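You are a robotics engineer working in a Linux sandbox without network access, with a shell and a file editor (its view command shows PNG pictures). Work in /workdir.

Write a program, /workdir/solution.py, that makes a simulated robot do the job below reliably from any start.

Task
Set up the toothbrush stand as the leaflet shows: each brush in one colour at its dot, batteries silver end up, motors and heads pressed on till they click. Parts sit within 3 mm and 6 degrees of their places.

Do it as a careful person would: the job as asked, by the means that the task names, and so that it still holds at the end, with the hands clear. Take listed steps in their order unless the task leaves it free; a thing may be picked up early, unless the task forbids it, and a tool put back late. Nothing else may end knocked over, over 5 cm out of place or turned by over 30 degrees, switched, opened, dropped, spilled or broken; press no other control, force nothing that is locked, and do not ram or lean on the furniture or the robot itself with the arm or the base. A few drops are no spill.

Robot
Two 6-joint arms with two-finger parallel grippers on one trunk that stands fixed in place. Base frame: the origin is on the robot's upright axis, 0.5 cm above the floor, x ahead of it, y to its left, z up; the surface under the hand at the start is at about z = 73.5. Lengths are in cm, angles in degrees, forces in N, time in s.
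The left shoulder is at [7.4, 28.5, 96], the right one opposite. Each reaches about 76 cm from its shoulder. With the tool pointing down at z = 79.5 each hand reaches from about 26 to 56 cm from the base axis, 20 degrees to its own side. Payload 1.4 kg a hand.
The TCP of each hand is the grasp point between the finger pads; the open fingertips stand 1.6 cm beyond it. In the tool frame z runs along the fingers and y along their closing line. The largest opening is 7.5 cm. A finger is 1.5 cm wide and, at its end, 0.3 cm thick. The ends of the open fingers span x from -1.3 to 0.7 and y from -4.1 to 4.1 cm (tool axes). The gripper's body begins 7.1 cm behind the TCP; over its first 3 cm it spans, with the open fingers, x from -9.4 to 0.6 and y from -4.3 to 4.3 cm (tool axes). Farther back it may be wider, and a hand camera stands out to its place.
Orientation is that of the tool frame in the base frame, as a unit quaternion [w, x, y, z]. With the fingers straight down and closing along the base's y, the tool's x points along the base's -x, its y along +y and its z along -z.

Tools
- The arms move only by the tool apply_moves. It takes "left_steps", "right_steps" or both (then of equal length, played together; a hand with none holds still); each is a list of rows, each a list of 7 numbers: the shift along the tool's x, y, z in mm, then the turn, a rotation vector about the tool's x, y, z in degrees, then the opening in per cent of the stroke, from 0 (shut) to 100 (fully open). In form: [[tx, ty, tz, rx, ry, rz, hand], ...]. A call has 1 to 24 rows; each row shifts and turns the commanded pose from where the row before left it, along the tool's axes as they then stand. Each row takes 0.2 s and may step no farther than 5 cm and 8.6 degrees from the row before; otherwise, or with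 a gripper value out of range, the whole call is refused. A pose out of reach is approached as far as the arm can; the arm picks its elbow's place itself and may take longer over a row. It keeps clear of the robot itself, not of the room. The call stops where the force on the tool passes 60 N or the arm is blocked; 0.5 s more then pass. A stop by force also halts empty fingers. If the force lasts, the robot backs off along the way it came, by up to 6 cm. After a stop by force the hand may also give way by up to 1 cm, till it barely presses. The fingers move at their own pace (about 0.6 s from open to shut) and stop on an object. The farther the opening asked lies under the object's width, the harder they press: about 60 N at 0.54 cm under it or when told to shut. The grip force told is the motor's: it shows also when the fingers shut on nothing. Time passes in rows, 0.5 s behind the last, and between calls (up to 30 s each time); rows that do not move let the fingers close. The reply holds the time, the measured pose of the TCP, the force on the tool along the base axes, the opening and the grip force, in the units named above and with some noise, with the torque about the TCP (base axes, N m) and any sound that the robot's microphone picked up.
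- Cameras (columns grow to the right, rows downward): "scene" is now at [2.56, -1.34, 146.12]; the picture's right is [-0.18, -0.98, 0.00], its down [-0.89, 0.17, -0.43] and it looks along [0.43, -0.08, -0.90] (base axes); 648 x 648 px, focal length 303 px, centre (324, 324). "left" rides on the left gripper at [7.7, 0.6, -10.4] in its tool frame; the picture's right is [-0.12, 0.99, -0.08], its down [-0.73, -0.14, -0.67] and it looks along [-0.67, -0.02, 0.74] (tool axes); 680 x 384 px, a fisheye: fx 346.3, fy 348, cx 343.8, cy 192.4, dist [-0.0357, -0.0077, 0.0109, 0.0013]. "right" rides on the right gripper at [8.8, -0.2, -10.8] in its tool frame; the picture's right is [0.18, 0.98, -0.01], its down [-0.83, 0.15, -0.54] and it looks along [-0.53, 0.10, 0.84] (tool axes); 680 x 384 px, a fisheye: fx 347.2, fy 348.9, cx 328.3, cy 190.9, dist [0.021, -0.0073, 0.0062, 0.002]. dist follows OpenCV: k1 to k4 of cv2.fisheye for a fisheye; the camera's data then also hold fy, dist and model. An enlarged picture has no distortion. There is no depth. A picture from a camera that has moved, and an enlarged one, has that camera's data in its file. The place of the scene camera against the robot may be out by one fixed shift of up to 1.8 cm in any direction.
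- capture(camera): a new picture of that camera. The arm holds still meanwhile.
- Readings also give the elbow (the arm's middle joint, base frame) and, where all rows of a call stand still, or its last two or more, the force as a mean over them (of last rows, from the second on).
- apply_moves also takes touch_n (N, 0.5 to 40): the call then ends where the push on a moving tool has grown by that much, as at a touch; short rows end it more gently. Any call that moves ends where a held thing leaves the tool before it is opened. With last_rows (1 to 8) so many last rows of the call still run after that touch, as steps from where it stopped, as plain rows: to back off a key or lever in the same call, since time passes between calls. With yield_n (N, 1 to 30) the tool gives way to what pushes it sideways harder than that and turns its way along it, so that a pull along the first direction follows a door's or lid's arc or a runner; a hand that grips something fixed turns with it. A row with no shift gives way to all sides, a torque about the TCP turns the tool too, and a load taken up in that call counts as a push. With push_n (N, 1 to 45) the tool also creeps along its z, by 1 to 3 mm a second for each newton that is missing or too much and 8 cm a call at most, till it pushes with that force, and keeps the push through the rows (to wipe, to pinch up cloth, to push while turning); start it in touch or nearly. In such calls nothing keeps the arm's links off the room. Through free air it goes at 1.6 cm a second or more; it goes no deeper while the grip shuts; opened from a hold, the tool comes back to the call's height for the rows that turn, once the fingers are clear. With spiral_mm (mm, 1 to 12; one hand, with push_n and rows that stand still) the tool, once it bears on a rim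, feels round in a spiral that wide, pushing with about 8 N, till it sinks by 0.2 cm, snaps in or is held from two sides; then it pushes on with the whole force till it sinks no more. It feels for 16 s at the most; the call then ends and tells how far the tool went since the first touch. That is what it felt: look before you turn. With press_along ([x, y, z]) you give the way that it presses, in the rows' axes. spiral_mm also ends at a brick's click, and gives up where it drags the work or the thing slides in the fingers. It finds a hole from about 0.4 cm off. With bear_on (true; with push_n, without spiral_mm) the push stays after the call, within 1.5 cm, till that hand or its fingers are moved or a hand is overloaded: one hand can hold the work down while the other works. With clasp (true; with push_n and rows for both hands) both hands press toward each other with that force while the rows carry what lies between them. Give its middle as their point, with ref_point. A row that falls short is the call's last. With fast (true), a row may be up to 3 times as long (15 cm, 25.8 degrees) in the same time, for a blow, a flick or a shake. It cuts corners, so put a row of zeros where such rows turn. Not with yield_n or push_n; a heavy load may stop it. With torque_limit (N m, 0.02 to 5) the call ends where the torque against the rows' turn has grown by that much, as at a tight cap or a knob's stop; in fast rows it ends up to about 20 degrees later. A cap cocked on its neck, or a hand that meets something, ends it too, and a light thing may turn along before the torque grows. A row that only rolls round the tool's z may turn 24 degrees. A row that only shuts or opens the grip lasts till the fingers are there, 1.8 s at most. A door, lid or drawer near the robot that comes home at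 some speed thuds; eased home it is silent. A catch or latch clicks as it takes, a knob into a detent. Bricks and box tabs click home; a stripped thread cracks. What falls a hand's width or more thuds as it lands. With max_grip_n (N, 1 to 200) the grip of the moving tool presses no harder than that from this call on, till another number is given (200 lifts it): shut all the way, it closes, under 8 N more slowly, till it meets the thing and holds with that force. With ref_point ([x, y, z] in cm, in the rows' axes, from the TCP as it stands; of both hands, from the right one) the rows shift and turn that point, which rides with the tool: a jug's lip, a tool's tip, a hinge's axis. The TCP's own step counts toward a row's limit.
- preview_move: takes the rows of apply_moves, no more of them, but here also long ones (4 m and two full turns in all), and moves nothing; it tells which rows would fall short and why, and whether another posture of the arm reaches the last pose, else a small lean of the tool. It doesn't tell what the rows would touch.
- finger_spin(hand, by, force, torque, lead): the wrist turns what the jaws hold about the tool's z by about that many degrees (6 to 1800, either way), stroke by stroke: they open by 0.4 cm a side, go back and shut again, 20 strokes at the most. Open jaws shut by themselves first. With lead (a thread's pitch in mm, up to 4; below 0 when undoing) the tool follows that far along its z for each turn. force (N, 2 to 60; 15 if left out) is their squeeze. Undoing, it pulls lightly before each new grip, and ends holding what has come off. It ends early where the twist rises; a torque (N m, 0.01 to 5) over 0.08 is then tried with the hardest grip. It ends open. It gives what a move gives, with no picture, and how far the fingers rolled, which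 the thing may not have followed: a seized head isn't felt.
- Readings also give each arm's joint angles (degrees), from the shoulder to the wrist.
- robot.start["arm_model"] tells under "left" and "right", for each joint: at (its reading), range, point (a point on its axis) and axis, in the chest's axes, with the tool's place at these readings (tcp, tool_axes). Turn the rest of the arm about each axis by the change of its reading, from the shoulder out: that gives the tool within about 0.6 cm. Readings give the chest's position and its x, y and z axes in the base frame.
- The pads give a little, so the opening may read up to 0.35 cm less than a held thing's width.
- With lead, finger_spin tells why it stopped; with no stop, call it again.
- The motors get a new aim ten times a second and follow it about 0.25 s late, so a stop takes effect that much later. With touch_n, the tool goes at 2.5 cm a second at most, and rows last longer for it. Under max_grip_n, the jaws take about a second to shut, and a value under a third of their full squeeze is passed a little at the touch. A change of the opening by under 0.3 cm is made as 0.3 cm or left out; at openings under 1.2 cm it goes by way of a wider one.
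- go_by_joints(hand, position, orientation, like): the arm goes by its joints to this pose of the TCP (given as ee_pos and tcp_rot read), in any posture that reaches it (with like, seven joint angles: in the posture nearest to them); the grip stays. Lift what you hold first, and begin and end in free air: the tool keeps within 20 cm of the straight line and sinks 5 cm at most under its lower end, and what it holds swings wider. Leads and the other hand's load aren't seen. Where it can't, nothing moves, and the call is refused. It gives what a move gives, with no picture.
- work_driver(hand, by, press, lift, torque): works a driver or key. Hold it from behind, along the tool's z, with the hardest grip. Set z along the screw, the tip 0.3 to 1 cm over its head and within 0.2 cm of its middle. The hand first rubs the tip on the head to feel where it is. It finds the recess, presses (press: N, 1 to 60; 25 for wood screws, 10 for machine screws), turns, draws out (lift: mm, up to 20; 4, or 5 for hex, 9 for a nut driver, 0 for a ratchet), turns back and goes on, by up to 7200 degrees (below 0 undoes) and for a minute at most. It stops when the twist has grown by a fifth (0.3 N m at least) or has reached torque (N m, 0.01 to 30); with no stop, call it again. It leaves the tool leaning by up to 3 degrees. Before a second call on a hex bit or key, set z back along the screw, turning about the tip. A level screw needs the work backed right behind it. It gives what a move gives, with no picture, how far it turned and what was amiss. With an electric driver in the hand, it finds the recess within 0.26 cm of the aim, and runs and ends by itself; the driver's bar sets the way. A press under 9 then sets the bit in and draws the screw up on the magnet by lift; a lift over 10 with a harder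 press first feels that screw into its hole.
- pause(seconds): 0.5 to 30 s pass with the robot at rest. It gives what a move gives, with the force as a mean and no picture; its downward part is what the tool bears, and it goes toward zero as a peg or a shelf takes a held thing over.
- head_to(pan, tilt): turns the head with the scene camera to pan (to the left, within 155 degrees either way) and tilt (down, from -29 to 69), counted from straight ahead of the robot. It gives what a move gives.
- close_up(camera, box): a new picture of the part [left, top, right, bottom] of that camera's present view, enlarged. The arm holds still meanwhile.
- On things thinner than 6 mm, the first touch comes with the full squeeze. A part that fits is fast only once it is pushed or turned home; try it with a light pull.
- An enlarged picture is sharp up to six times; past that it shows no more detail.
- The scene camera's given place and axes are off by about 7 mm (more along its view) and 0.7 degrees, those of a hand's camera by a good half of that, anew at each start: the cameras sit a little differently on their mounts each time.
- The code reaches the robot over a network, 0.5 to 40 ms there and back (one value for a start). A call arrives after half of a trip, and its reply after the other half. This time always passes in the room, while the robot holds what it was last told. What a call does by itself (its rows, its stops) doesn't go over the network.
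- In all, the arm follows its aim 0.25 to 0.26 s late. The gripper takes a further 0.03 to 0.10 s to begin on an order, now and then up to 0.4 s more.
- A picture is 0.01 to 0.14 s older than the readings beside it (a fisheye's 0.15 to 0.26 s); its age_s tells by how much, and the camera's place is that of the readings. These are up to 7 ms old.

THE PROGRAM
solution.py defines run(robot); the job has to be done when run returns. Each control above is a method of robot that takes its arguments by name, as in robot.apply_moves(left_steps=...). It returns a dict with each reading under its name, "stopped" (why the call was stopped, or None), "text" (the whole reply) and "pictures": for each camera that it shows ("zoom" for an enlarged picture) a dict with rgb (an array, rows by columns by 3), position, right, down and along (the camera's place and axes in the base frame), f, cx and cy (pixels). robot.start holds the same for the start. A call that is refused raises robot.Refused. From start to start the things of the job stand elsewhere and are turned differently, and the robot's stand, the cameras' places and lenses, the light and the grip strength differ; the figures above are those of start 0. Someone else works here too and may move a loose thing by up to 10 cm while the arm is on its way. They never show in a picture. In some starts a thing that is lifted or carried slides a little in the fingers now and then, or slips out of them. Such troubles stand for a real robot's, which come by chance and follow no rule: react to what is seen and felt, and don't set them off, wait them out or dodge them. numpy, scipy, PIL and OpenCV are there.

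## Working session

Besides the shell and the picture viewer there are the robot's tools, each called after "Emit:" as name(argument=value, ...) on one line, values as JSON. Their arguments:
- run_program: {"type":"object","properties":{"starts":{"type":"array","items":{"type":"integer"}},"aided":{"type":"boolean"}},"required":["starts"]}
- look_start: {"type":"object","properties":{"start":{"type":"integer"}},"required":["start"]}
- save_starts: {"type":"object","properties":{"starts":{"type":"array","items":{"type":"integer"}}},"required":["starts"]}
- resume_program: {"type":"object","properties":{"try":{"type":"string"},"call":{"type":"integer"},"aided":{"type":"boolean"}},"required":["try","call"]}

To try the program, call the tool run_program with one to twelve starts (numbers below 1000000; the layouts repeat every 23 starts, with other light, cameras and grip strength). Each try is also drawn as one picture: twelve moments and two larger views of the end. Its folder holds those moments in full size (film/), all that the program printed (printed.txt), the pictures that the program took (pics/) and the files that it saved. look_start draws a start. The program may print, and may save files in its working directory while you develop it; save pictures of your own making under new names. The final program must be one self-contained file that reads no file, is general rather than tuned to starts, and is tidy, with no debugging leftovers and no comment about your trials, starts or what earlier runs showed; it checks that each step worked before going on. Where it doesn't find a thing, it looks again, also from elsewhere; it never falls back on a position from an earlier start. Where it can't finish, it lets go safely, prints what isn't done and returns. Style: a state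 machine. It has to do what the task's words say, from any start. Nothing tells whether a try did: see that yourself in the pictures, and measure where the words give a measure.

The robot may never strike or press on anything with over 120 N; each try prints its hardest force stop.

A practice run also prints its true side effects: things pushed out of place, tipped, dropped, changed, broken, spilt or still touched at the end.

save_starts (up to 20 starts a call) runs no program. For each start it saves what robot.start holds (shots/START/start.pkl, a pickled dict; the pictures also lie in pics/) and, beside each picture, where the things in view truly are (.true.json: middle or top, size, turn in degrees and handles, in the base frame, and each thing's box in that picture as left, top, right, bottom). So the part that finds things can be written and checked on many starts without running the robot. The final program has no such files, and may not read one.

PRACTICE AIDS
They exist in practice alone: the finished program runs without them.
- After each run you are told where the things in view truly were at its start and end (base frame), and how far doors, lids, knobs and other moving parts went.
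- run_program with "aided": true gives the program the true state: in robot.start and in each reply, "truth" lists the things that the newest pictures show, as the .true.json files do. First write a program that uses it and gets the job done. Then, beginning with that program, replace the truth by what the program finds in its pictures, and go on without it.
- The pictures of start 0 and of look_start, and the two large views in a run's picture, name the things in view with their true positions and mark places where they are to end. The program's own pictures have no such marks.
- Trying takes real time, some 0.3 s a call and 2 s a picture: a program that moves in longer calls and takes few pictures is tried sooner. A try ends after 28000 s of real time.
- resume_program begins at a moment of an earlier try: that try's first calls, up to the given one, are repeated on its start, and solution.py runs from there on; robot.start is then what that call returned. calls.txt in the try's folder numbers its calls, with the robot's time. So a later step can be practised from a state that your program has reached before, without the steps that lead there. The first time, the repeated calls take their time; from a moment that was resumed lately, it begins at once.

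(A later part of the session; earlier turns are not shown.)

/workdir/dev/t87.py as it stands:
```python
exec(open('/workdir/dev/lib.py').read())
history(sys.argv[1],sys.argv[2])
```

Emit:
run_program(starts=[1041,1042,1043,1044,1045,1046,1047,1048])

```text
start 1041: the program ran to its end; ended at 1389 s after 927 calls; force stops 0; side effects: none; picture: runs/047_start1041/film.png
truly, at the start (base frame, cm): toothbrush stand middle [44.9, 0.6, 75.6], turned -89.0 degrees; blue brush handle middle [46.1, 38.4, 77.2], turned -179.0 degrees; battery middle [56.5, -9.5, 76.0], turned 152.0 degrees; red brush handle middle [31.0, 11.6, 77.2], turned 131.0 degrees; battery middle [33.7, -37.1, 76.0], turned 107.0 degrees; green brush handle middle [46.6, 18.9, 77.2], turned -134.0 degrees; battery middle [61.2, -15.6, 76.0], turned -111.0 degrees; yellow rinsing beaker middle [55.6, -0.2, 77.9], turned -4.0 degrees; teal toothpaste tube middle [45.0, -37.4, 79.4], turned -35.0 degrees; blue brush motor middle [60.2, 25.5, 74.8], turned -174.0 degrees; blue brush head middle [54.8, -29.5, 77.5], turned -99.0 degrees; red brush motor middle [45.0, 29.5, 74.8], turned -150.0 degrees; red brush head middle [54.5, -26.1, 77.5], turned -99.0 degrees; green brush motor middle [60.7, 37.0, 74.8], turned -102.0 degrees; green brush head middle [55.8, -32.2, 77.5], turned -95.0 degrees; spares holder middle [53.7, -29.8, 74.6], turned -84.0 degrees
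truly, at the end (base frame, cm): toothbrush stand middle [44.9, 0.6, 75.6], turned -89.0 degrees; blue brush handle middle [45.2, 5.2, 78.8], turned 143.0 degrees; red brush handle middle [45.2, -0.7, 78.8], turned 142.0 degrees; battery middle [45.2, 5.2, 81.2], turned 106.0 degrees; green brush handle middle [45.3, -6.6, 78.8], turned -151.0 degrees; yellow rinsing beaker middle [45.1, 12.0, 79.5], turned -31.0 degrees; teal toothpaste tube middle [45.4, -12.0, 81.1], turned 90.0 degrees; blue brush motor middle [45.2, 5.2, 85.2], turned -134.0 degrees; blue brush head middle [45.0, 5.2, 90.5], turned -89.0 degrees; red brush motor middle [45.2, -0.7, 85.2], turned 35.0 degrees; red brush head middle [45.1, -0.7, 90.5], turned -89.0 degrees; green brush motor middle [45.3, -6.6, 85.2], turned 126.0 degrees; green brush head middle [45.1, -6.6, 90.5], turned -90.0 degrees; spares holder middle [53.7, -29.8, 74.6], turned -84.0 degrees
The stand is set up.

start 1042: the program ran to its end; ended at 1609 s after 1065 calls; force stops 0; side effects: none; picture: runs/047_start1042/film.png
truly, at the start (base frame, cm): toothbrush stand middle [30.5, 5.4, 76.6], turned -85.0 degrees; blue brush handle middle [48.3, 40.5, 78.0], turned -43.0 degrees; battery middle [50.0, -9.4, 77.0], turned -9.0 degrees; red brush handle middle [40.9, 49.6, 78.0], turned 33.0 degrees; battery middle [32.7, -17.1, 77.0], turned 163.0 degrees; green brush handle middle [44.1, 7.4, 78.0], turned -143.0 degrees; battery middle [38.3, -23.1, 77.0], turned 172.0 degrees; yellow rinsing beaker middle [33.2, -26.2, 78.7], turned -136.0 degrees; teal toothpaste tube middle [42.9, 2.4, 80.1], turned 154.0 degrees; blue brush motor middle [33.4, 47.3, 75.9], turned 115.0 degrees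; blue brush head middle [50.5, -19.0, 78.4], turned -70.0 degrees; red brush motor middle [19.6, 32.4, 75.9], turned -145.0 degrees; red brush head middle [50.4, -22.9, 78.4], turned -101.0 degrees; green brush motor middle [37.8, 28.4, 75.9], turned -128.0 degrees; green brush head middle [48.4, -16.9, 78.4], turned -75.0 degrees; spares holder middle [48.8, -20.9, 75.6], turned -75.0 degrees
truly, at the end (base frame, cm): toothbrush stand middle [30.5, 5.6, 76.6], turned -84.0 degrees; blue brush handle middle [30.3, 9.8, 79.5], turned -117.0 degrees; battery middle [31.3, -1.0, 81.7], turned -2.0 degrees; red brush handle middle [30.9, 4.4, 79.5], turned 16.0 degrees; battery middle [30.8, 4.4, 81.7], turned -178.0 degrees; green brush handle middle [31.3, -1.0, 79.5], turned 122.0 degrees; yellow rinsing beaker middle [29.7, 16.1, 80.2], turned 22.0 degrees; teal toothpaste tube middle [31.9, -6.1, 81.6], turned -83.0 degrees; blue brush motor middle [30.3, 9.8, 85.4], turned 142.0 degrees; blue brush head middle [30.2, 9.8, 90.4], turned -85.0 degrees; red brush motor middle [30.9, 4.4, 85.4], turned -30.0 degrees; red brush head middle [30.7, 4.4, 90.4], turned -85.0 degrees; green brush motor middle [31.3, -1.0, 85.4], turned -112.0 degrees; green brush head middle [31.2, -1.0, 90.4], turned -83.0 degrees; spares holder middle [48.8, -20.9, 75.6], turned -75.0 degrees; toothbrush leaflet middle [61.3, 16.0, 88.3], turned -84.0 degrees
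The stand is set up.

start 1043: the program ran to its end; ended at 1519 s after 1006 calls; force stops 0; side effects: none; picture: runs/047_start1043/film.png
truly, at the start (base frame, cm): toothbrush stand middle [38.4, -2.0, 76.1], turned -90.0 degrees; blue brush handle middle [54.8, 11.2, 77.5], turned 77.0 degrees; battery middle [62.9, -10.0, 76.5], turned -19.0 degrees; red brush handle middle [40.0, 35.6, 77.5], turned 34.0 degrees; battery middle [50.3, -6.7, 76.5], turned 165.0 degrees; green brush handle middle [34.1, 24.8, 77.5], turned -114.0 degrees; battery middle [35.5, -22.6, 76.5], turned -86.0 degrees; yellow rinsing beaker middle [73.6, -31.6, 78.1], turned -157.0 degrees; teal toothpaste tube middle [57.4, -2.2, 79.6], turned 80.0 degrees; blue brush motor middle [50.0, 42.0, 75.3], turned -128.0 degrees; blue brush head middle [57.1, -26.7, 77.8], turned -98.0 degrees; red brush motor middle [47.8, 29.9, 75.3], turned 143.0 degrees; red brush head middle [60.1, -32.2, 77.8], turned -71.0 degrees; green brush motor middle [45.5, 18.2, 75.3], turned -119.0 degrees; green brush head middle [57.8, -23.8, 77.8], turned -95.0 degrees; spares holder middle [56.1, -27.4, 75.1], turned -86.0 degrees
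truly, at the end (base frame, cm): toothbrush stand middle [38.4, -2.0, 76.1], turned -90.0 degrees; blue brush handle middle [38.6, 2.3, 79.0], turned 54.0 degrees; red brush handle middle [38.6, -3.1, 79.0], turned 24.0 degrees; green brush handle middle [38.5, -8.5, 79.0], turned -113.0 degrees; battery middle [38.6, 2.3, 81.2], turned -77.0 degrees; yellow rinsing beaker middle [38.8, 8.7, 79.7], turned 172.0 degrees; teal toothpaste tube middle [38.5, -13.6, 81.1], turned 88.0 degrees; blue brush motor middle [38.6, 2.3, 84.9], turned 37.0 degrees; blue brush head middle [38.5, 2.3, 89.8], turned -91.0 degrees; red brush motor middle [38.6, -3.1, 84.9], turned 24.0 degrees; red brush head middle [38.5, -3.1, 89.8], turned -90.0 degrees; green brush motor middle [38.5, -8.5, 84.9], turned -46.0 degrees; green brush head middle [38.4, -8.5, 89.8], turned -90.0 degrees; spares holder middle [56.1, -27.4, 75.1], turned -86.0 degrees
The stand is set up.

start 1044: the program ran to its end; ended at 1639 s after 1048 calls; force stops 0; side effects: none; picture: runs/047_start1044/film.png
truly, at the start (base frame, cm): toothbrush stand middle [31.2, 4.9, 75.6], turned -102.0 degrees; blue brush handle middle [52.3, 25.6, 77.0], turned 165.0 degrees; battery middle [50.2, -56.0, 76.0], turned 96.0 degrees; red brush handle middle [46.4, 21.5, 77.0], turned 29.0 degrees; battery middle [46.7, -21.2, 76.0], turned 17.0 degrees; green brush handle middle [46.4, 33.7, 77.0], turned 163.0 degrees; battery middle [60.9, -33.9, 76.0], turned 58.0 degrees; yellow rinsing beaker middle [20.5, -27.2, 77.7], turned 106.0 degrees; teal toothpaste tube middle [27.8, -16.9, 79.1], turned 159.0 degrees; blue brush motor middle [42.5, -0.6, 74.9], turned 28.0 degrees; blue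 brush head middle [39.2, -38.7, 77.4], turned -115.0 degrees; red brush motor middle [42.0, 14.4, 74.9], turned 82.0 degrees; red brush head middle [38.1, -43.0, 77.4], turned -122.0 degrees; green brush motor middle [48.2, 8.5, 74.9], turned 179.0 degrees; green brush head middle [35.6, -45.8, 77.4], turned -115.0 degrees; spares holder middle [35.0, -41.1, 74.7], turned -132.0 degrees
truly, at the end (base frame, cm): toothbrush stand middle [31.1, 5.0, 75.6], turned -102.0 degrees; blue brush handle middle [32.2, 9.1, 78.5], turned 126.0 degrees; battery middle [32.1, 9.1, 80.7], turned -176.0 degrees; red brush handle middle [31.1, 3.9, 78.5], turned 26.0 degrees; green brush handle middle [30.0, -1.4, 78.5], turned 152.0 degrees; yellow rinsing beaker middle [33.5, 15.3, 79.2], turned 1.0 degrees; teal toothpaste tube middle [28.9, -6.3, 80.6], turned -103.0 degrees; blue brush motor middle [32.2, 9.1, 84.3], turned -147.0 degrees; blue brush head middle [32.0, 9.1, 89.2], turned -102.0 degrees; red brush motor middle [31.1, 3.9, 84.3], turned 139.0 degrees; red brush head middle [31.0, 3.9, 89.2], turned -102.0 degrees; green brush motor middle [30.0, -1.4, 84.3], turned 19.0 degrees; green brush head middle [29.8, -1.4, 89.2], turned -102.0 degrees; spares holder middle [35.0, -41.1, 74.7], turned -132.0 degrees
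grasp: stopped in row 5 (left hand): the held thing left the tool; the commanded pose is now the measured one
The stand is set up.

start 1045: the program ran to its end; ended at 1496 s after 926 calls; force stops 0; side effects: none; picture: runs/047_start1045/film.png
truly, at the start (base frame, cm): toothbrush stand middle [39.2, 10.1, 75.1], turned -85.0 degrees; blue brush handle middle [26.8, 37.9, 76.5], turned 23.0 degrees; battery middle [45.5, -30.7, 75.5], turned 51.0 degrees; red brush handle middle [54.4, 42.9, 76.5], turned -155.0 degrees; battery middle [42.9, -35.4, 75.5], turned 43.0 degrees; green brush handle middle [52.3, 3.8, 76.5], turned -76.0 degrees; battery middle [62.8, -25.2, 75.5], turned -41.0 degrees; yellow rinsing beaker middle [25.4, -3.3, 77.2], turned 4.0 degrees; teal toothpaste tube middle [33.9, -18.7, 78.6], turned -173.0 degrees; blue brush motor middle [37.5, 30.5, 74.4], turned -88.0 degrees; blue brush head middle [53.3, -16.3, 76.9], turned -109.0 degrees; red brush motor middle [51.3, 14.8, 74.4], turned 73.0 degrees; red brush head middle [51.9, -20.3, 76.9], turned -109.0 degrees; green brush motor middle [45.8, 44.2, 76.5], turned -102.0 degrees; green brush head middle [54.7, -12.2, 76.9], turned -109.0 degrees; toothbrush leaflet middle [71.0, 10.1, 87.5], turned -88.0 degrees
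truly, at the end (base frame, cm): toothbrush stand middle [39.2, 10.1, 75.1], turned -85.0 degrees; blue brush handle middle [39.0, 14.4, 78.0], turned -68.0 degrees; battery middle [40.0, 3.7, 80.2], turned 91.0 degrees; red brush handle middle [39.5, 9.1, 78.0], turned -168.0 degrees; battery middle [39.0, 14.3, 80.2], turned 66.0 degrees; green brush handle middle [40.0, 3.7, 78.0], turned -81.0 degrees; yellow rinsing beaker middle [38.4, 20.7, 78.7], turned 123.0 degrees; teal toothpaste tube middle [40.5, -1.4, 80.1], turned -85.0 degrees; blue brush motor middle [39.0, 14.4, 83.9], turned 149.0 degrees; blue brush head middle [38.9, 14.4, 88.8], turned -84.0 degrees; red brush motor middle [39.5, 9.1, 83.9], turned 145.0 degrees; red brush head middle [39.4, 9.0, 88.8], turned -85.0 degrees; green brush motor middle [40.0, 3.7, 83.9], turned -106.0 degrees; green brush head middle [39.8, 3.7, 88.8], turned -85.0 degrees; spares holder middle [50.4, -15.3, 74.2], turned -110.0 degrees
The stand is set up.

start 1046: the program ran to its end; ended at 1542 s after 983 calls; force stops 0; side effects: none; picture: runs/047_start1046/film.png
truly, at the start (base frame, cm): toothbrush stand middle [41.1, -8.2, 76.7], turned -20.0 degrees; blue brush handle middle [54.6, 25.6, 78.1], turned 24.0 degrees; battery middle [35.4, -36.0, 77.1], turned 90.0 degrees; red brush handle middle [41.0, 23.4, 78.1], turned 21.0 degrees; battery middle [31.5, -52.8, 77.1], turned 115.0 degrees; green brush handle middle [48.1, 14.6, 78.1], turned 60.0 degrees; battery middle [26.0, -60.7, 77.1], turned 21.0 degrees; yellow rinsing beaker middle [30.9, -39.6, 78.8], turned -105.0 degrees; teal toothpaste tube middle [41.8, -29.3, 80.2], turned -10.0 degrees; blue brush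 motor middle [65.8, 5.2, 76.0], turned -55.0 degrees; blue brush head middle [41.8, -53.6, 78.5], turned -109.0 degrees; red brush motor middle [66.2, 12.5, 76.0], turned -47.0 degrees; red brush head middle [47.4, -51.5, 78.5], turned -104.0 degrees; green brush motor middle [46.1, 8.9, 76.0], turned 117.0 degrees; green brush head middle [45.3, -46.4, 78.5], turned -130.0 degrees; spares holder middle [43.6, -49.8, 75.8], turned -117.0 degrees
truly, at the end (base frame, cm): toothbrush stand middle [41.1, -8.2, 76.7], turned -20.0 degrees; blue brush handle middle [37.2, -6.6, 79.6], turned -25.0 degrees; battery middle [37.2, -6.6, 81.8], turned 140.0 degrees; red brush handle middle [42.2, -8.4, 79.6], turned 23.0 degrees; green brush handle middle [47.2, -10.2, 79.6], turned 65.0 degrees; battery middle [42.1, -8.4, 81.8], turned 7.0 degrees; yellow rinsing beaker middle [31.3, -4.5, 80.3], turned 35.0 degrees; teal toothpaste tube middle [51.9, -11.9, 81.7], turned 160.0 degrees; blue brush motor middle [37.2, -6.6, 85.4], turned 142.0 degrees; blue brush head middle [37.1, -6.7, 90.3], turned -18.0 degrees; red brush motor middle [42.2, -8.4, 85.4], turned 126.0 degrees; red brush head middle [42.1, -8.5, 90.3], turned -19.0 degrees; green brush motor middle [47.2, -10.2, 85.4], turned 21.0 degrees; green brush head middle [47.2, -10.3, 90.3], turned -20.0 degrees; spares holder middle [43.6, -49.8, 75.8], turned -117.0 degrees; toothbrush leaflet middle [69.5, -28.3, 88.1], turned -95.0 degrees
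check: the tube isn't home yet
The stand is set up.

start 1047: the program ran to its end; ended at 1723 s after 1080 calls; force stops 0; side effects: none; picture: runs/047_start1047/film.png
truly, at the start (base frame, cm): toothbrush stand middle [35.5, 21.0, 75.1], turned -67.0 degrees; blue brush handle middle [68.9, 45.2, 76.6], turned 147.0 degrees; battery middle [37.6, -11.0, 75.5], turned -124.0 degrees; red brush handle middle [23.0, 40.4, 76.6], turned 55.0 degrees; battery middle [51.1, 23.6, 75.5], turned -15.0 degrees; green brush handle middle [32.8, -25.6, 76.6], turned -138.0 degrees; battery middle [51.9, 4.7, 75.5], turned 112.0 degrees; yellow rinsing beaker middle [30.4, 48.5, 77.3], turned -9.0 degrees; teal toothpaste tube middle [56.1, 43.5, 78.7], turned 2.0 degrees; blue brush motor middle [53.6, 10.9, 76.6], turned -47.0 degrees; blue brush head middle [55.1, -2.8, 77.0], turned -79.0 degrees; red brush motor middle [22.6, 53.5, 74.4], turned -125.0 degrees; red brush head middle [58.1, -11.1, 77.0], turned -49.0 degrees; green brush motor middle [43.0, 44.9, 74.4], turned -30.0 degrees; green brush head middle [55.3, -6.2, 77.0], turned -72.0 degrees; spares holder middle [54.8, -9.2, 74.1], turned -68.0 degrees
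truly, at the end (base frame, cm): toothbrush stand middle [35.5, 21.0, 75.1], turned -67.0 degrees; blue brush handle middle [34.0, 25.2, 78.1], turned 120.0 degrees; battery middle [36.1, 20.0, 80.4], turned -131.0 degrees; red brush handle middle [36.1, 20.1, 78.1], turned 83.0 degrees; green brush handle middle [38.3, 14.9, 78.1], turned -128.0 degrees; battery middle [38.4, 14.8, 80.4], turned 101.0 degrees; yellow rinsing beaker middle [31.4, 31.1, 78.8], turned 124.0 degrees; teal toothpaste tube middle [40.4, 10.0, 80.3], turned -67.0 degrees; blue brush motor middle [34.0, 25.2, 84.2], turned -23.0 degrees; blue brush head middle [33.8, 25.1, 89.3], turned -65.0 degrees; red brush motor middle [36.1, 20.1, 84.2], turned -29.0 degrees; red brush head middle [36.0, 20.0, 89.3], turned -66.0 degrees; green brush motor middle [38.3, 14.9, 84.2], turned 150.0 degrees; green brush head middle [38.2, 14.8, 89.3], turned -66.0 degrees; spares holder middle [54.7, -9.2, 74.1], turned -68.0 degrees
truly, parts that move: bathroom door lever turns from 0 (shut) to 40 (open) degrees: -0 at the start, -0 to -0 on the way, -0 at the end
grasp: the blue handle isn't where it was
grasp: the red motor isn't where it was
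approach: there is no free way for the arm
The stand is set up.

start 1048: the program ran to its end; ended at 1473 s after 950 calls; force stops 0; side effects: none; picture: runs/047_start1048/film.png
truly, at the start (base frame, cm): toothbrush stand middle [45.5, 4.6, 75.2], turned -80.0 degrees; blue brush handle middle [46.5, -20.7, 76.6], turned -162.0 degrees; battery middle [40.1, -14.1, 75.6], turned -99.0 degrees; red brush handle middle [31.5, -4.4, 76.6], turned 42.0 degrees; battery middle [39.6, -26.2, 75.6], turned 175.0 degrees; green brush handle middle [46.9, 46.4, 76.6], turned 112.0 degrees; battery middle [49.2, -37.2, 75.6], turned 32.0 degrees; yellow rinsing beaker middle [34.0, 38.9, 77.3], turned -95.0 degrees; teal toothpaste tube middle [69.4, 35.3, 78.8], turned -68.0 degrees; blue brush motor middle [57.1, 18.7, 74.4], turned 82.0 degrees; blue brush head middle [63.1, -20.6, 77.0], turned -91.0 degrees; red brush motor middle [53.7, 31.1, 74.4], turned -12.0 degrees; red brush head middle [61.4, -29.6, 77.0], turned -81.0 degrees; green brush motor middle [60.8, 42.5, 74.4], turned -109.0 degrees; green brush head middle [60.3, -22.2, 77.0], turned -83.0 degrees; spares holder middle [58.9, -23.1, 74.2], turned -101.0 degrees
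truly, at the end (base frame, cm): toothbrush stand middle [45.5, 4.6, 75.2], turned -80.0 degrees; blue brush handle middle [45.0, 9.1, 78.2], turned -120.0 degrees; battery middle [45.9, 3.5, 80.5], turned -102.0 degrees; red brush handle middle [45.9, 3.5, 78.2], turned 33.0 degrees; battery middle [45.0, 9.1, 80.5], turned -166.0 degrees; green brush handle middle [46.9, -2.1, 78.2], turned 50.0 degrees; battery middle [46.9, -2.1, 80.5], turned 77.0 degrees; yellow rinsing beaker middle [43.9, 15.6, 78.9], turned -56.0 degrees; teal toothpaste tube middle [47.8, -7.4, 80.4], turned -78.0 degrees; blue brush motor middle [45.0, 9.1, 84.3], turned 44.0 degrees; blue brush head middle [44.8, 9.0, 89.4], turned -80.0 degrees; red brush motor middle [45.9, 3.5, 84.3], turned 161.0 degrees; red brush head middle [45.8, 3.4, 89.4], turned -81.0 degrees; green brush motor middle [46.9, -2.1, 84.3], turned -173.0 degrees; green brush head middle [46.7, -2.1, 89.4], turned -81.0 degrees; spares holder middle [58.9, -23.1, 74.2], turned -101.0 degrees
The stand is set up.
```

View /workdir/runs/047_start1044/film.png

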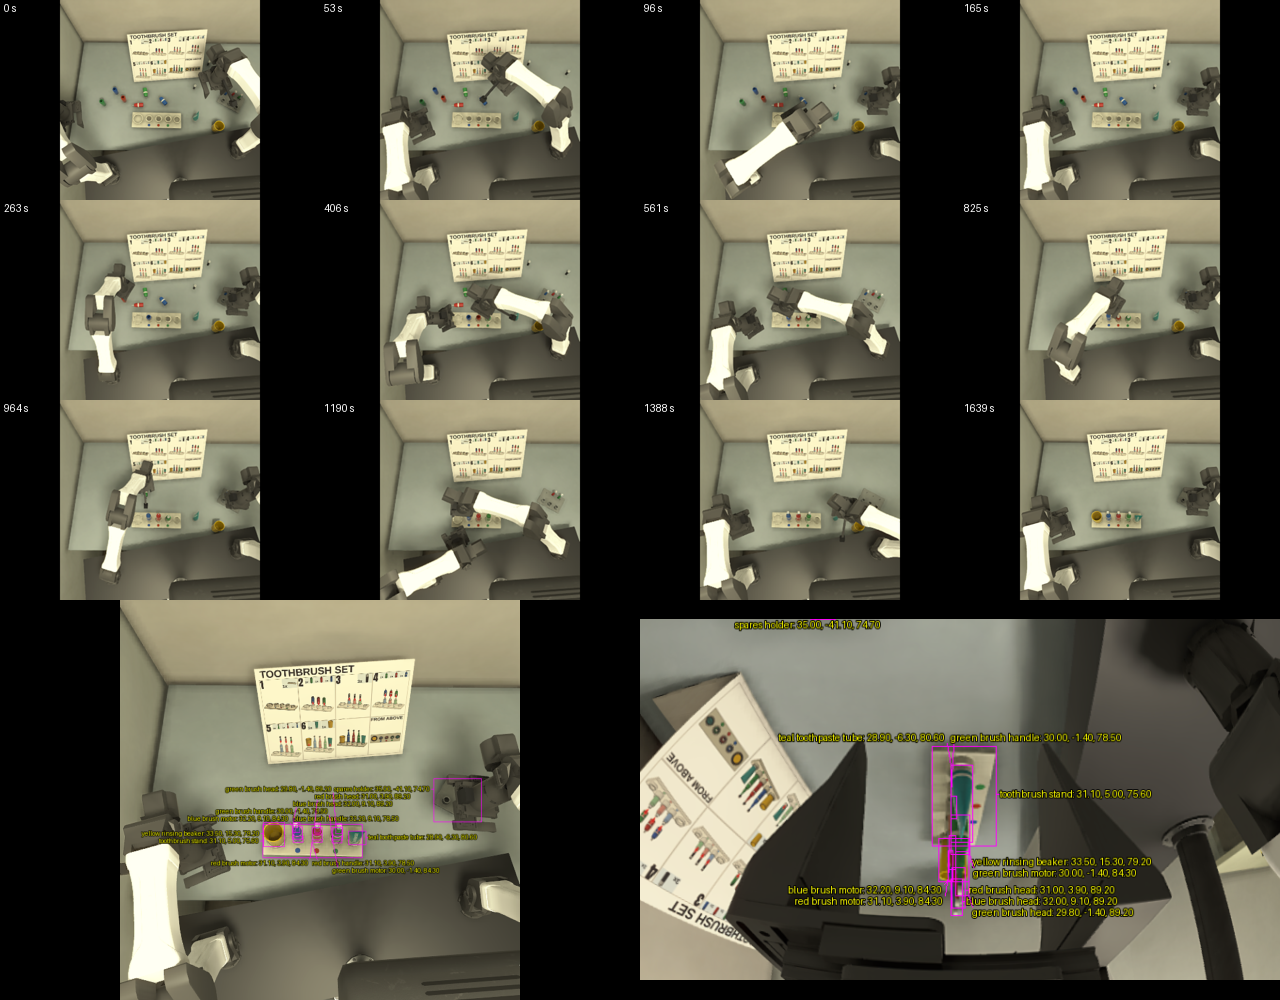

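```bash
cd /workdir; ls runs/047_start1044 runs/047_start1044/film; grep -v -E "apply_moves$|close_up$|capture$|go_by_joints$" runs/047_start1044/calls.txt | head; df -h /workdir | tail -1
```

```text
runs/047_start1044:
calls.txt
film
film.png
pics
printed.txt
solution.py

runs/047_start1044/film:
00_0s.png
01_53s.png
02_96s.png
03_165s.png
04_263s.png
05_406s.png
06_561s.png
07_825s.png
08_964s.png
09_1190s.png
10_1388s.png
11_1639s.png
/dev/vda        252G   38G   44G  47% /
```

Emit:
run_program(starts=[1049,1050,1051,1052,1053,1054,1055,1058])

```text
start 1049: the program ran to its end; ended at 1637 s after 1113 calls; force stops 0; side effects: none; picture: runs/048_start1049/film.png
truly, at the start (base frame, cm): toothbrush stand middle [40.8, 16.8, 76.7], turned -95.0 degrees; blue brush handle middle [39.8, 44.3, 78.1], turned 174.0 degrees; battery middle [51.2, -5.5, 77.1], turned 152.0 degrees; red brush handle middle [58.3, 19.3, 78.1], turned 138.0 degrees; battery middle [46.7, -20.2, 77.1], turned -102.0 degrees; green brush handle middle [30.9, 41.6, 78.1], turned -161.0 degrees; battery middle [45.3, -0.3, 77.1], turned -80.0 degrees; yellow rinsing beaker middle [40.3, -8.4, 78.8], turned -76.0 degrees; teal toothpaste tube middle [51.7, 18.0, 80.2], turned 168.0 degrees; blue brush motor middle [52.4, 34.6, 78.1], turned -78.0 degrees; blue brush head middle [61.1, -10.5, 78.5], turned -110.0 degrees; red brush motor middle [57.4, 48.7, 75.9], turned -118.0 degrees; red brush head middle [60.7, -15.8, 78.5], turned -66.0 degrees; green brush motor middle [34.4, 36.3, 75.9], turned 15.0 degrees; green brush head middle [61.9, -4.4, 78.5], turned -87.0 degrees; bathroom door lever middle [27.2, -66.3, 102.7], turned to -0.0 degrees (shut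 0.0, open 40.0)
truly, at the end (base frame, cm): toothbrush stand middle [40.8, 16.8, 76.7], turned -95.0 degrees; blue brush handle middle [41.3, 21.1, 79.7], turned 136.0 degrees; red brush handle middle [40.9, 15.6, 79.7], turned 122.0 degrees; green brush handle middle [40.4, 10.1, 79.7], turned 122.0 degrees; battery middle [41.3, 21.1, 81.9], turned -43.0 degrees; yellow rinsing beaker middle [41.9, 27.5, 80.3], turned 28.0 degrees; teal toothpaste tube middle [40.0, 4.9, 81.8], turned 85.0 degrees; blue brush motor middle [41.3, 21.1, 85.6], turned -63.0 degrees; blue brush head middle [41.2, 21.1, 90.6], turned -94.0 degrees; red brush motor middle [40.9, 15.6, 85.6], turned 83.0 degrees; red brush head middle [40.7, 15.6, 90.6], turned -95.0 degrees; green brush motor middle [40.4, 10.1, 85.6], turned 155.0 degrees; green brush head middle [40.3, 10.1, 90.6], turned -95.0 degrees; spares holder middle [60.1, -9.6, 75.7], turned -92.0 degrees
truly, parts that move: bathroom door lever turns from 0 (shut) to 40 (open) degrees: -0 at the start, -0 to -0 on the way, -0 at the end
check: the green motor isn't home yet
check: the tube isn't home yet
The stand is set up.

start 1050: the program ran to its end; ended at 1513 s after 1011 calls; force stops 0; side effects: none; picture: runs/048_start1050/film.png
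truly, at the start (base frame, cm): toothbrush stand middle [44.7, 0.4, 75.0], turned -100.0 degrees; blue brush handle middle [34.4, -21.9, 76.4], turned 83.0 degrees; battery middle [31.1, -6.7, 75.4], turned 17.0 degrees; red brush handle middle [52.8, 42.2, 76.4], turned 73.0 degrees; battery middle [62.6, -32.2, 75.4], turned -143.0 degrees; green brush handle middle [62.8, 36.4, 76.4], turned -117.0 degrees; battery middle [32.6, -32.3, 75.4], turned -58.0 degrees; yellow rinsing beaker middle [55.5, -0.3, 77.0], turned -27.0 degrees; teal toothpaste tube middle [37.0, -37.7, 78.4], turned -41.0 degrees; blue brush motor middle [58.1, 21.8, 74.3], turned -162.0 degrees; blue brush head middle [57.2, -33.9, 76.7], turned -90.0 degrees; red brush motor middle [46.9, 21.3, 74.3], turned -148.0 degrees; red brush head middle [56.1, -26.4, 76.7], turned -97.0 degrees; green brush motor middle [60.1, 29.1, 74.3], turned -1.0 degrees; green brush head middle [55.7, -29.6, 76.7], turned -74.0 degrees; spares holder middle [53.4, -28.3, 74.0], turned -81.0 degrees
truly, at the end (base frame, cm): toothbrush stand middle [44.6, 0.4, 75.0], turned -100.0 degrees; blue brush handle middle [45.6, 4.4, 77.8], turned 104.0 degrees; battery middle [44.7, -0.9, 80.0], turned 26.0 degrees; red brush handle middle [44.7, -0.8, 77.8], turned 12.0 degrees; green brush handle middle [43.7, -6.0, 77.8], turned -164.0 degrees; battery middle [45.6, 4.4, 80.0], turned -59.0 degrees; yellow rinsing beaker middle [46.7, 10.5, 78.5], turned -66.0 degrees; teal toothpaste tube middle [42.9, -10.9, 79.9], turned 79.0 degrees; blue brush motor middle [45.6, 4.4, 83.6], turned 79.0 degrees; blue brush head middle [45.5, 4.4, 88.4], turned -99.0 degrees; red brush motor middle [44.7, -0.8, 83.6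], turned 55.0 degrees; red brush head middle [44.5, -0.8, 88.4], turned -101.0 degrees; green brush motor middle [43.7, -6.0, 83.6], turned 134.0 degrees; green brush head middle [43.6, -5.9, 88.4], turned -101.0 degrees; spares holder middle [53.4, -28.3, 74.0], turned -81.0 degrees
The stand is set up.

start 1051: the program ran to its end; ended at 1743 s after 1131 calls; force stops 0; side effects: none; picture: runs/048_start1051/film.png
truly, at the start (base frame, cm): toothbrush stand middle [45.5, -6.0, 75.1], turned -125.0 degrees; blue brush handle middle [63.9, 30.8, 76.5], turned 3.0 degrees; battery middle [27.3, -30.9, 75.5], turned -57.0 degrees; red brush handle middle [41.7, 34.8, 76.5], turned 68.0 degrees; battery middle [43.4, -49.0, 75.5], turned 26.0 degrees; green brush handle middle [56.0, 34.7, 76.5], turned 89.0 degrees; battery middle [40.6, -23.2, 75.5], turned 52.0 degrees; yellow rinsing beaker middle [31.3, -44.1, 77.2], turned 103.0 degrees; teal toothpaste tube middle [31.5, -24.2, 78.7], turned -17.0 degrees; blue brush motor middle [65.3, 22.3, 74.4], turned 34.0 degrees; blue brush head middle [55.3, -34.9, 76.9], turned -59.0 degrees; red brush motor middle [57.0, 15.7, 74.4], turned 24.0 degrees; red brush head middle [56.1, -38.7, 76.9], turned -91.0 degrees; green brush motor middle [46.2, 23.8, 74.4], turned 76.0 degrees; green brush head middle [53.7, -41.8, 76.9], turned -85.0 degrees; spares holder middle [52.9, -37.4, 74.1], turned -95.0 degrees
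truly, at the end (base frame, cm): toothbrush stand middle [45.6, -6.0, 75.1], turned -125.0 degrees; blue brush handle middle [48.3, -2.6, 78.1], turned -32.0 degrees; red brush handle middle [45.1, -7.2, 78.1], turned 48.0 degrees; green brush handle middle [41.9, -11.7, 78.1], turned 80.0 degrees; yellow rinsing beaker middle [52.0, 2.6, 78.8], turned -150.0 degrees; teal toothpaste tube middle [38.9, -16.0, 80.2], turned 55.0 degrees; blue brush motor middle [48.3, -2.6, 84.1], turned 148.0 degrees; blue brush head middle [48.2, -2.6, 89.1], turned -125.0 degrees; red brush motor middle [45.1, -7.2, 84.1], turned 143.0 degrees; red brush head middle [45.0, -7.1, 89.1], turned -125.0 degrees; green brush motor middle [41.9, -11.7, 84.1], turned 19.0 degrees; green brush head middle [41.8, -11.6, 89.1], turned -125.0 degrees; spares holder middle [52.9, -37.4, 74.1], turned -95.0 degrees
approach: the green motor isn't where it was
check: the beaker isn't home yet
approach: the beaker isn't where it was
carry: the arm fell short
carry: the arm fell short
The stand is set up.

start 1052: the program ran to its end; ended at 1001 s after 670 calls; force stops 0; side effects: none; picture: runs/048_start1052/film.png
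truly, at the start (base frame, cm): toothbrush stand middle [46.9, -22.0, 75.7], turned -100.0 degrees; blue brush handle middle [32.1, -53.7, 77.1], turned -62.0 degrees; battery middle [35.6, -17.0, 76.1], turned -83.0 degrees; red brush handle middle [34.9, -4.4, 77.1], turned -152.0 degrees; battery middle [36.8, -25.2, 76.1], turned -95.0 degrees; green brush handle middle [56.6, 9.0, 77.1], turned 166.0 degrees; battery middle [55.2, -65.6, 76.1], turned 102.0 degrees; yellow rinsing beaker middle [34.9, -44.3, 77.8], turned -47.0 degrees; teal toothpaste tube middle [56.8, -15.0, 79.2], turned -38.0 degrees; blue brush motor middle [65.8, 0.4, 75.0], turned -81.0 degrees; blue brush head middle [51.6, -47.0, 77.5], turned -85.0 degrees; red brush motor middle [59.3, 0.4, 75.0], turned -73.0 degrees; red brush head middle [52.4, -43.5, 77.5], turned -88.0 degrees; green brush motor middle [65.1, 11.9, 75.0], turned 180.0 degrees; green brush head middle [54.1, -50.8, 77.5], turned -104.0 degrees; spares holder middle [50.7, -47.9, 74.8], turned -89.0 degrees
truly, at the end (base frame, cm): toothbrush stand middle [46.9, -22.0, 75.7], turned -100.0 degrees; blue brush handle middle [47.8, -17.8, 78.6], turned -2.0 degrees; battery middle [46.0, -28.6, 80.8], turned -112.0 degrees; red brush handle middle [46.9, -23.2, 78.6], turned -162.0 degrees; battery middle [47.0, -23.2, 80.8], turned -87.0 degrees; green brush handle middle [46.0, -28.6, 78.6], turned 123.0 degrees; battery middle [47.9, -17.8, 80.8], turned 161.0 degrees; yellow rinsing beaker middle [34.9, -44.3, 77.8], turned -47.0 degrees; teal toothpaste tube middle [56.8, -15.0, 79.2], turned -38.0 degrees; blue brush motor middle [89.2, 8.2, 75.0], turned 17.0 degrees; blue brush head middle [51.6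, -47.0, 77.5], turned -85.0 degrees; red brush motor middle [46.9, -23.2, 84.5], turned 52.0 degrees; red brush head middle [52.4, -43.5, 77.5], turned -88.0 degrees; green brush motor middle [46.0, -28.6, 84.5], turned 10.0 degrees; green brush head middle [54.1, -50.8, 77.5], turned -104.0 degrees; spares holder middle [50.7, -47.9, 74.8], turned -89.0 degrees
grasp: the blue motor isn't where it was
Not done: blue motor, blue head, red head, green head, tube, beaker

start 1053: the program ran to its end; ended at 1486 s after 964 calls; force stops 0; side effects: none; picture: runs/048_start1053/film.png
truly, at the start (base frame, cm): toothbrush stand middle [36.2, 1.5, 75.7], turned -101.0 degrees; blue brush handle middle [53.0, 31.4, 77.2], turned -139.0 degrees; battery middle [59.5, -28.8, 76.2], turned 65.0 degrees; red brush handle middle [40.8, 30.3, 77.2], turned 42.0 degrees; battery middle [30.0, -27.2, 76.2], turned -176.0 degrees; green brush handle middle [52.0, 19.8, 77.2], turned 90.0 degrees; battery middle [62.9, -31.1, 76.2], turned -139.0 degrees; yellow rinsing beaker middle [47.6, -13.0, 77.9], turned -4.0 degrees; teal toothpaste tube middle [23.9, -7.9, 79.4], turned -24.0 degrees; blue brush motor middle [47.3, 37.9, 75.0], turned 131.0 degrees; blue brush head middle [45.5, -35.6, 77.6], turned -97.0 degrees; red brush motor middle [57.5, 11.3, 75.0], turned -143.0 degrees; red brush head middle [44.1, -26.7, 77.6], turned -93.0 degrees; green brush motor middle [43.2, 22.0, 75.0], turned 178.0 degrees; green brush head middle [46.9, -32.9, 77.6], turned -82.0 degrees; spares holder middle [43.9, -31.5, 74.8], turned -92.0 degrees
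truly, at the end (base frame, cm): toothbrush stand middle [36.2, 1.5, 75.7], turned -101.0 degrees; blue brush handle middle [37.4, 5.7, 78.8], turned 176.0 degrees; battery middle [37.4, 5.8, 81.0], turned 66.0 degrees; red brush handle middle [36.2, 0.3, 78.8], turned 40.0 degrees; battery middle [35.2, -5.2, 81.0], turned -177.0 degrees; green brush handle middle [35.1, -5.2, 78.8], turned 78.0 degrees; yellow rinsing beaker middle [38.6, 12.2, 79.5], turned 32.0 degrees; teal toothpaste tube middle [34.1, -10.4, 80.9], turned 81.0 degrees; blue brush motor middle [37.4, 5.7, 84.9], turned 50.0 degrees; blue brush head middle [37.2, 5.8, 89.9], turned -101.0 degrees; red brush motor middle [36.2, 0.3, 84.9], turned -116.0 degrees; red brush head middle [36.1, 0.3, 90.0], turned -101.0 degrees; green brush motor middle [35.1, -5.2, 84.9], turned 32.0 degrees; green brush head middle [35.0, -5.2, 89.9], turned -101.0 degrees; spares holder middle [43.9, -31.5, 74.8], turned -92.0 degrees
approach: there is no free way for the arm
approach: there is no free way for the arm
The stand is set up.

start 1054: the program ran to its end; ended at 1287 s after 893 calls; force stops 0; side effects: none; picture: runs/048_start1054/film.png
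truly, at the start (base frame, cm): toothbrush stand middle [34.7, -7.1, 75.3], turned -79.0 degrees; blue brush handle middle [45.0, 12.0, 76.8], turned 173.0 degrees; battery middle [34.3, -45.6, 75.7], turned 170.0 degrees; red brush handle middle [33.4, 36.6, 76.8], turned -25.0 degrees; battery middle [53.6, -53.6, 75.7], turned 103.0 degrees; green brush handle middle [52.6, -9.8, 76.8], turned 34.0 degrees; battery middle [46.2, -23.3, 75.7], turned -126.0 degrees; yellow rinsing beaker middle [44.9, -45.2, 77.5], turned -102.0 degrees; teal toothpaste tube middle [58.6, -46.1, 79.0], turned 125.0 degrees; blue brush motor middle [43.5, 25.0, 76.8], turned -62.0 degrees; blue brush head middle [54.1, -28.9, 77.2], turned -83.0 degrees; red brush motor middle [30.7, 15.8, 74.6], turned -52.0 degrees; red brush head middle [56.6, -31.6, 77.2], turned -96.0 degrees; green brush motor middle [37.5, 26.4, 74.6], turned 62.0 degrees; green brush head middle [55.2, -37.2, 77.2], turned -51.0 degrees; spares holder middle [53.0, -34.6, 74.3], turned -81.0 degrees
truly, at the end (base frame, cm): toothbrush stand middle [34.7, -7.1, 75.3], turned -79.0 degrees; blue brush handle middle [34.0, -2.7, 78.4], turned 139.0 degrees; battery middle [34.0, -2.7, 80.7], turned 168.0 degrees; red brush handle middle [35.1, -8.2, 78.4], turned -22.0 degrees; green brush handle middle [36.2, -13.7, 78.4], turned 46.0 degrees; battery middle [36.1, -13.8, 80.7], turned -116.0 degrees; yellow rinsing beaker middle [32.8, 3.8, 79.1], turned -10.0 degrees; teal toothpaste tube middle [37.1, -19.0, 80.6], turned -78.0 degrees; blue brush motor middle [34.0, -2.7, 84.5], turned -111.0 degrees; blue brush head middle [33.9, -2.7, 89.6], turned -79.0 degrees; red brush motor middle [35.1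, -8.2, 84.5], turned -44.0 degrees; red brush head middle [35.0, -8.2, 89.6], turned -79.0 degrees; green brush motor middle [36.2, -13.7, 84.5], turned 124.0 degrees; green brush head middle [36.0, -13.7, 89.6], turned -79.0 degrees; spares holder middle [53.0, -34.6, 74.3], turned -81.0 degrees
The stand is set up.

start 1055: the program ran to its end; ended at 1640 s after 1088 calls; force stops 0; side effects: none; picture: runs/048_start1055/film.png
truly, at the start (base frame, cm): toothbrush stand middle [37.9, -3.6, 75.6], turned 69.0 degrees; blue brush handle middle [72.6, 36.9, 77.0], turned -168.0 degrees; battery middle [24.5, -31.6, 76.0], turned 33.0 degrees; red brush handle middle [33.9, 35.9, 77.0], turned -52.0 degrees; battery middle [41.3, -27.8, 76.0], turned -56.0 degrees; green brush handle middle [55.2, 10.0, 77.0], turned 80.0 degrees; battery middle [40.2, -21.7, 76.0], turned -145.0 degrees; yellow rinsing beaker middle [22.6, -21.1, 77.7], turned -119.0 degrees; teal toothpaste tube middle [52.0, -12.0, 79.1], turned 155.0 degrees; blue brush motor middle [60.0, 18.6, 74.9], turned 33.0 degrees; blue brush head middle [54.9, -34.0, 77.4], turned -90.0 degrees; red brush motor middle [39.8, 17.9, 74.9], turned -88.0 degrees; red brush head middle [54.9, -38.2, 77.4], turned -90.0 degrees; green brush motor middle [42.1, 27.8, 74.9], turned 134.0 degrees; green brush head middle [55.0, -29.9, 77.4], turned -90.0 degrees; spares holder middle [52.3, -34.0, 74.7], turned -90.0 degrees
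truly, at the end (base frame, cm): toothbrush stand middle [37.9, -3.6, 75.6], turned 69.0 degrees; blue brush handle middle [36.2, -7.4, 78.5], turned 131.0 degrees; red brush handle middle [38.0, -2.6, 78.5], turned -103.0 degrees; battery middle [38.1, -2.6, 80.7], turned -58.0 degrees; green brush handle middle [39.9, 2.4, 78.5], turned 79.0 degrees; battery middle [36.2, -7.5, 80.7], turned -123.0 degrees; yellow rinsing beaker middle [34.0, -13.2, 79.2], turned 133.0 degrees; teal toothpaste tube middle [41.7, 7.1, 80.5], turned 70.0 degrees; blue brush motor middle [36.2, -7.4, 84.2], turned -15.0 degrees; blue brush head middle [36.3, -7.5, 89.0], turned 69.0 degrees; red brush motor middle [38.0, -2.6, 84.2], turned -16.0 degrees; red brush head middle [38.2, -2.6, 89.0], turned 69.0 degrees; green brush motor middle [39.9, 2.4, 84.2], turned -109.0 degrees; green brush head middle [40.0, 2.3, 89.0], turned 70.0 degrees; spares holder middle [52.2, -34.0, 74.7], turned -90.0 degrees
grasp: the beaker isn't where it was
The stand is set up.

start 1058: the program ran to its end; ended at 1369 s after 914 calls; force stops 0; side effects: none; picture: runs/048_start1058/film.png
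truly, at the start (base frame, cm): toothbrush stand middle [34.9, -5.9, 75.6], turned -118.0 degrees; blue brush handle middle [47.5, 28.9, 77.1], turned 120.0 degrees; battery middle [38.3, -50.2, 76.0], turned -131.0 degrees; red brush handle middle [42.7, -8.7, 77.1], turned 112.0 degrees; battery middle [18.4, -17.0, 76.0], turned 155.0 degrees; green brush handle middle [52.9, 5.7, 77.1], turned -2.0 degrees; battery middle [47.4, -22.7, 76.0], turned 65.0 degrees; yellow rinsing beaker middle [21.9, -39.5, 77.8], turned -67.0 degrees; teal toothpaste tube middle [43.9, -16.6, 79.3], turned 63.0 degrees; blue brush motor middle [38.6, 14.8, 74.9], turned -135.0 degrees; blue brush head middle [46.2, -37.3, 77.5], turned -124.0 degrees; red brush motor middle [49.2, 15.0, 74.9], turned 119.0 degrees; red brush head middle [44.5, -41.6, 77.5], turned -100.0 degrees; green brush motor middle [54.8, 34.0, 74.9], turned -144.0 degrees; green brush head middle [40.9, -43.4, 77.5], turned -117.0 degrees; spares holder middle [42.3, -39.0, 74.6], turned -120.0 degrees
truly, at the end (base frame, cm): toothbrush stand middle [34.8, -5.9, 75.6], turned -118.0 degrees; blue brush handle middle [37.2, -2.2, 78.7], turned 71.0 degrees; battery middle [31.8, -12.1, 81.0], turned -80.0 degrees; red brush handle middle [34.5, -7.2, 78.7], turned 107.0 degrees; battery middle [34.4, -7.2, 81.0], turned -60.0 degrees; green brush handle middle [31.8, -12.1, 78.7], turned -36.0 degrees; yellow rinsing beaker middle [40.3, 3.7, 79.4], turned 64.0 degrees; teal toothpaste tube middle [29.2, -16.8, 80.9], turned 60.0 degrees; blue brush motor middle [37.2, -2.2, 84.9], turned -57.0 degrees; blue brush head middle [37.0, -2.1, 90.0], turned -119.0 degrees; red brush motor middle [34.5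, -7.2, 84.9], turned 49.0 degrees; red brush head middle [34.4, -7.1, 90.0], turned -119.0 degrees; green brush motor middle [31.8, -12.1, 84.9], turned 31.0 degrees; green brush head middle [31.7, -12.1, 90.0], turned -119.0 degrees; spares holder middle [42.3, -39.0, 74.6], turned -120.0 degrees
inspect: the arm fell short
The stand is set up.
```

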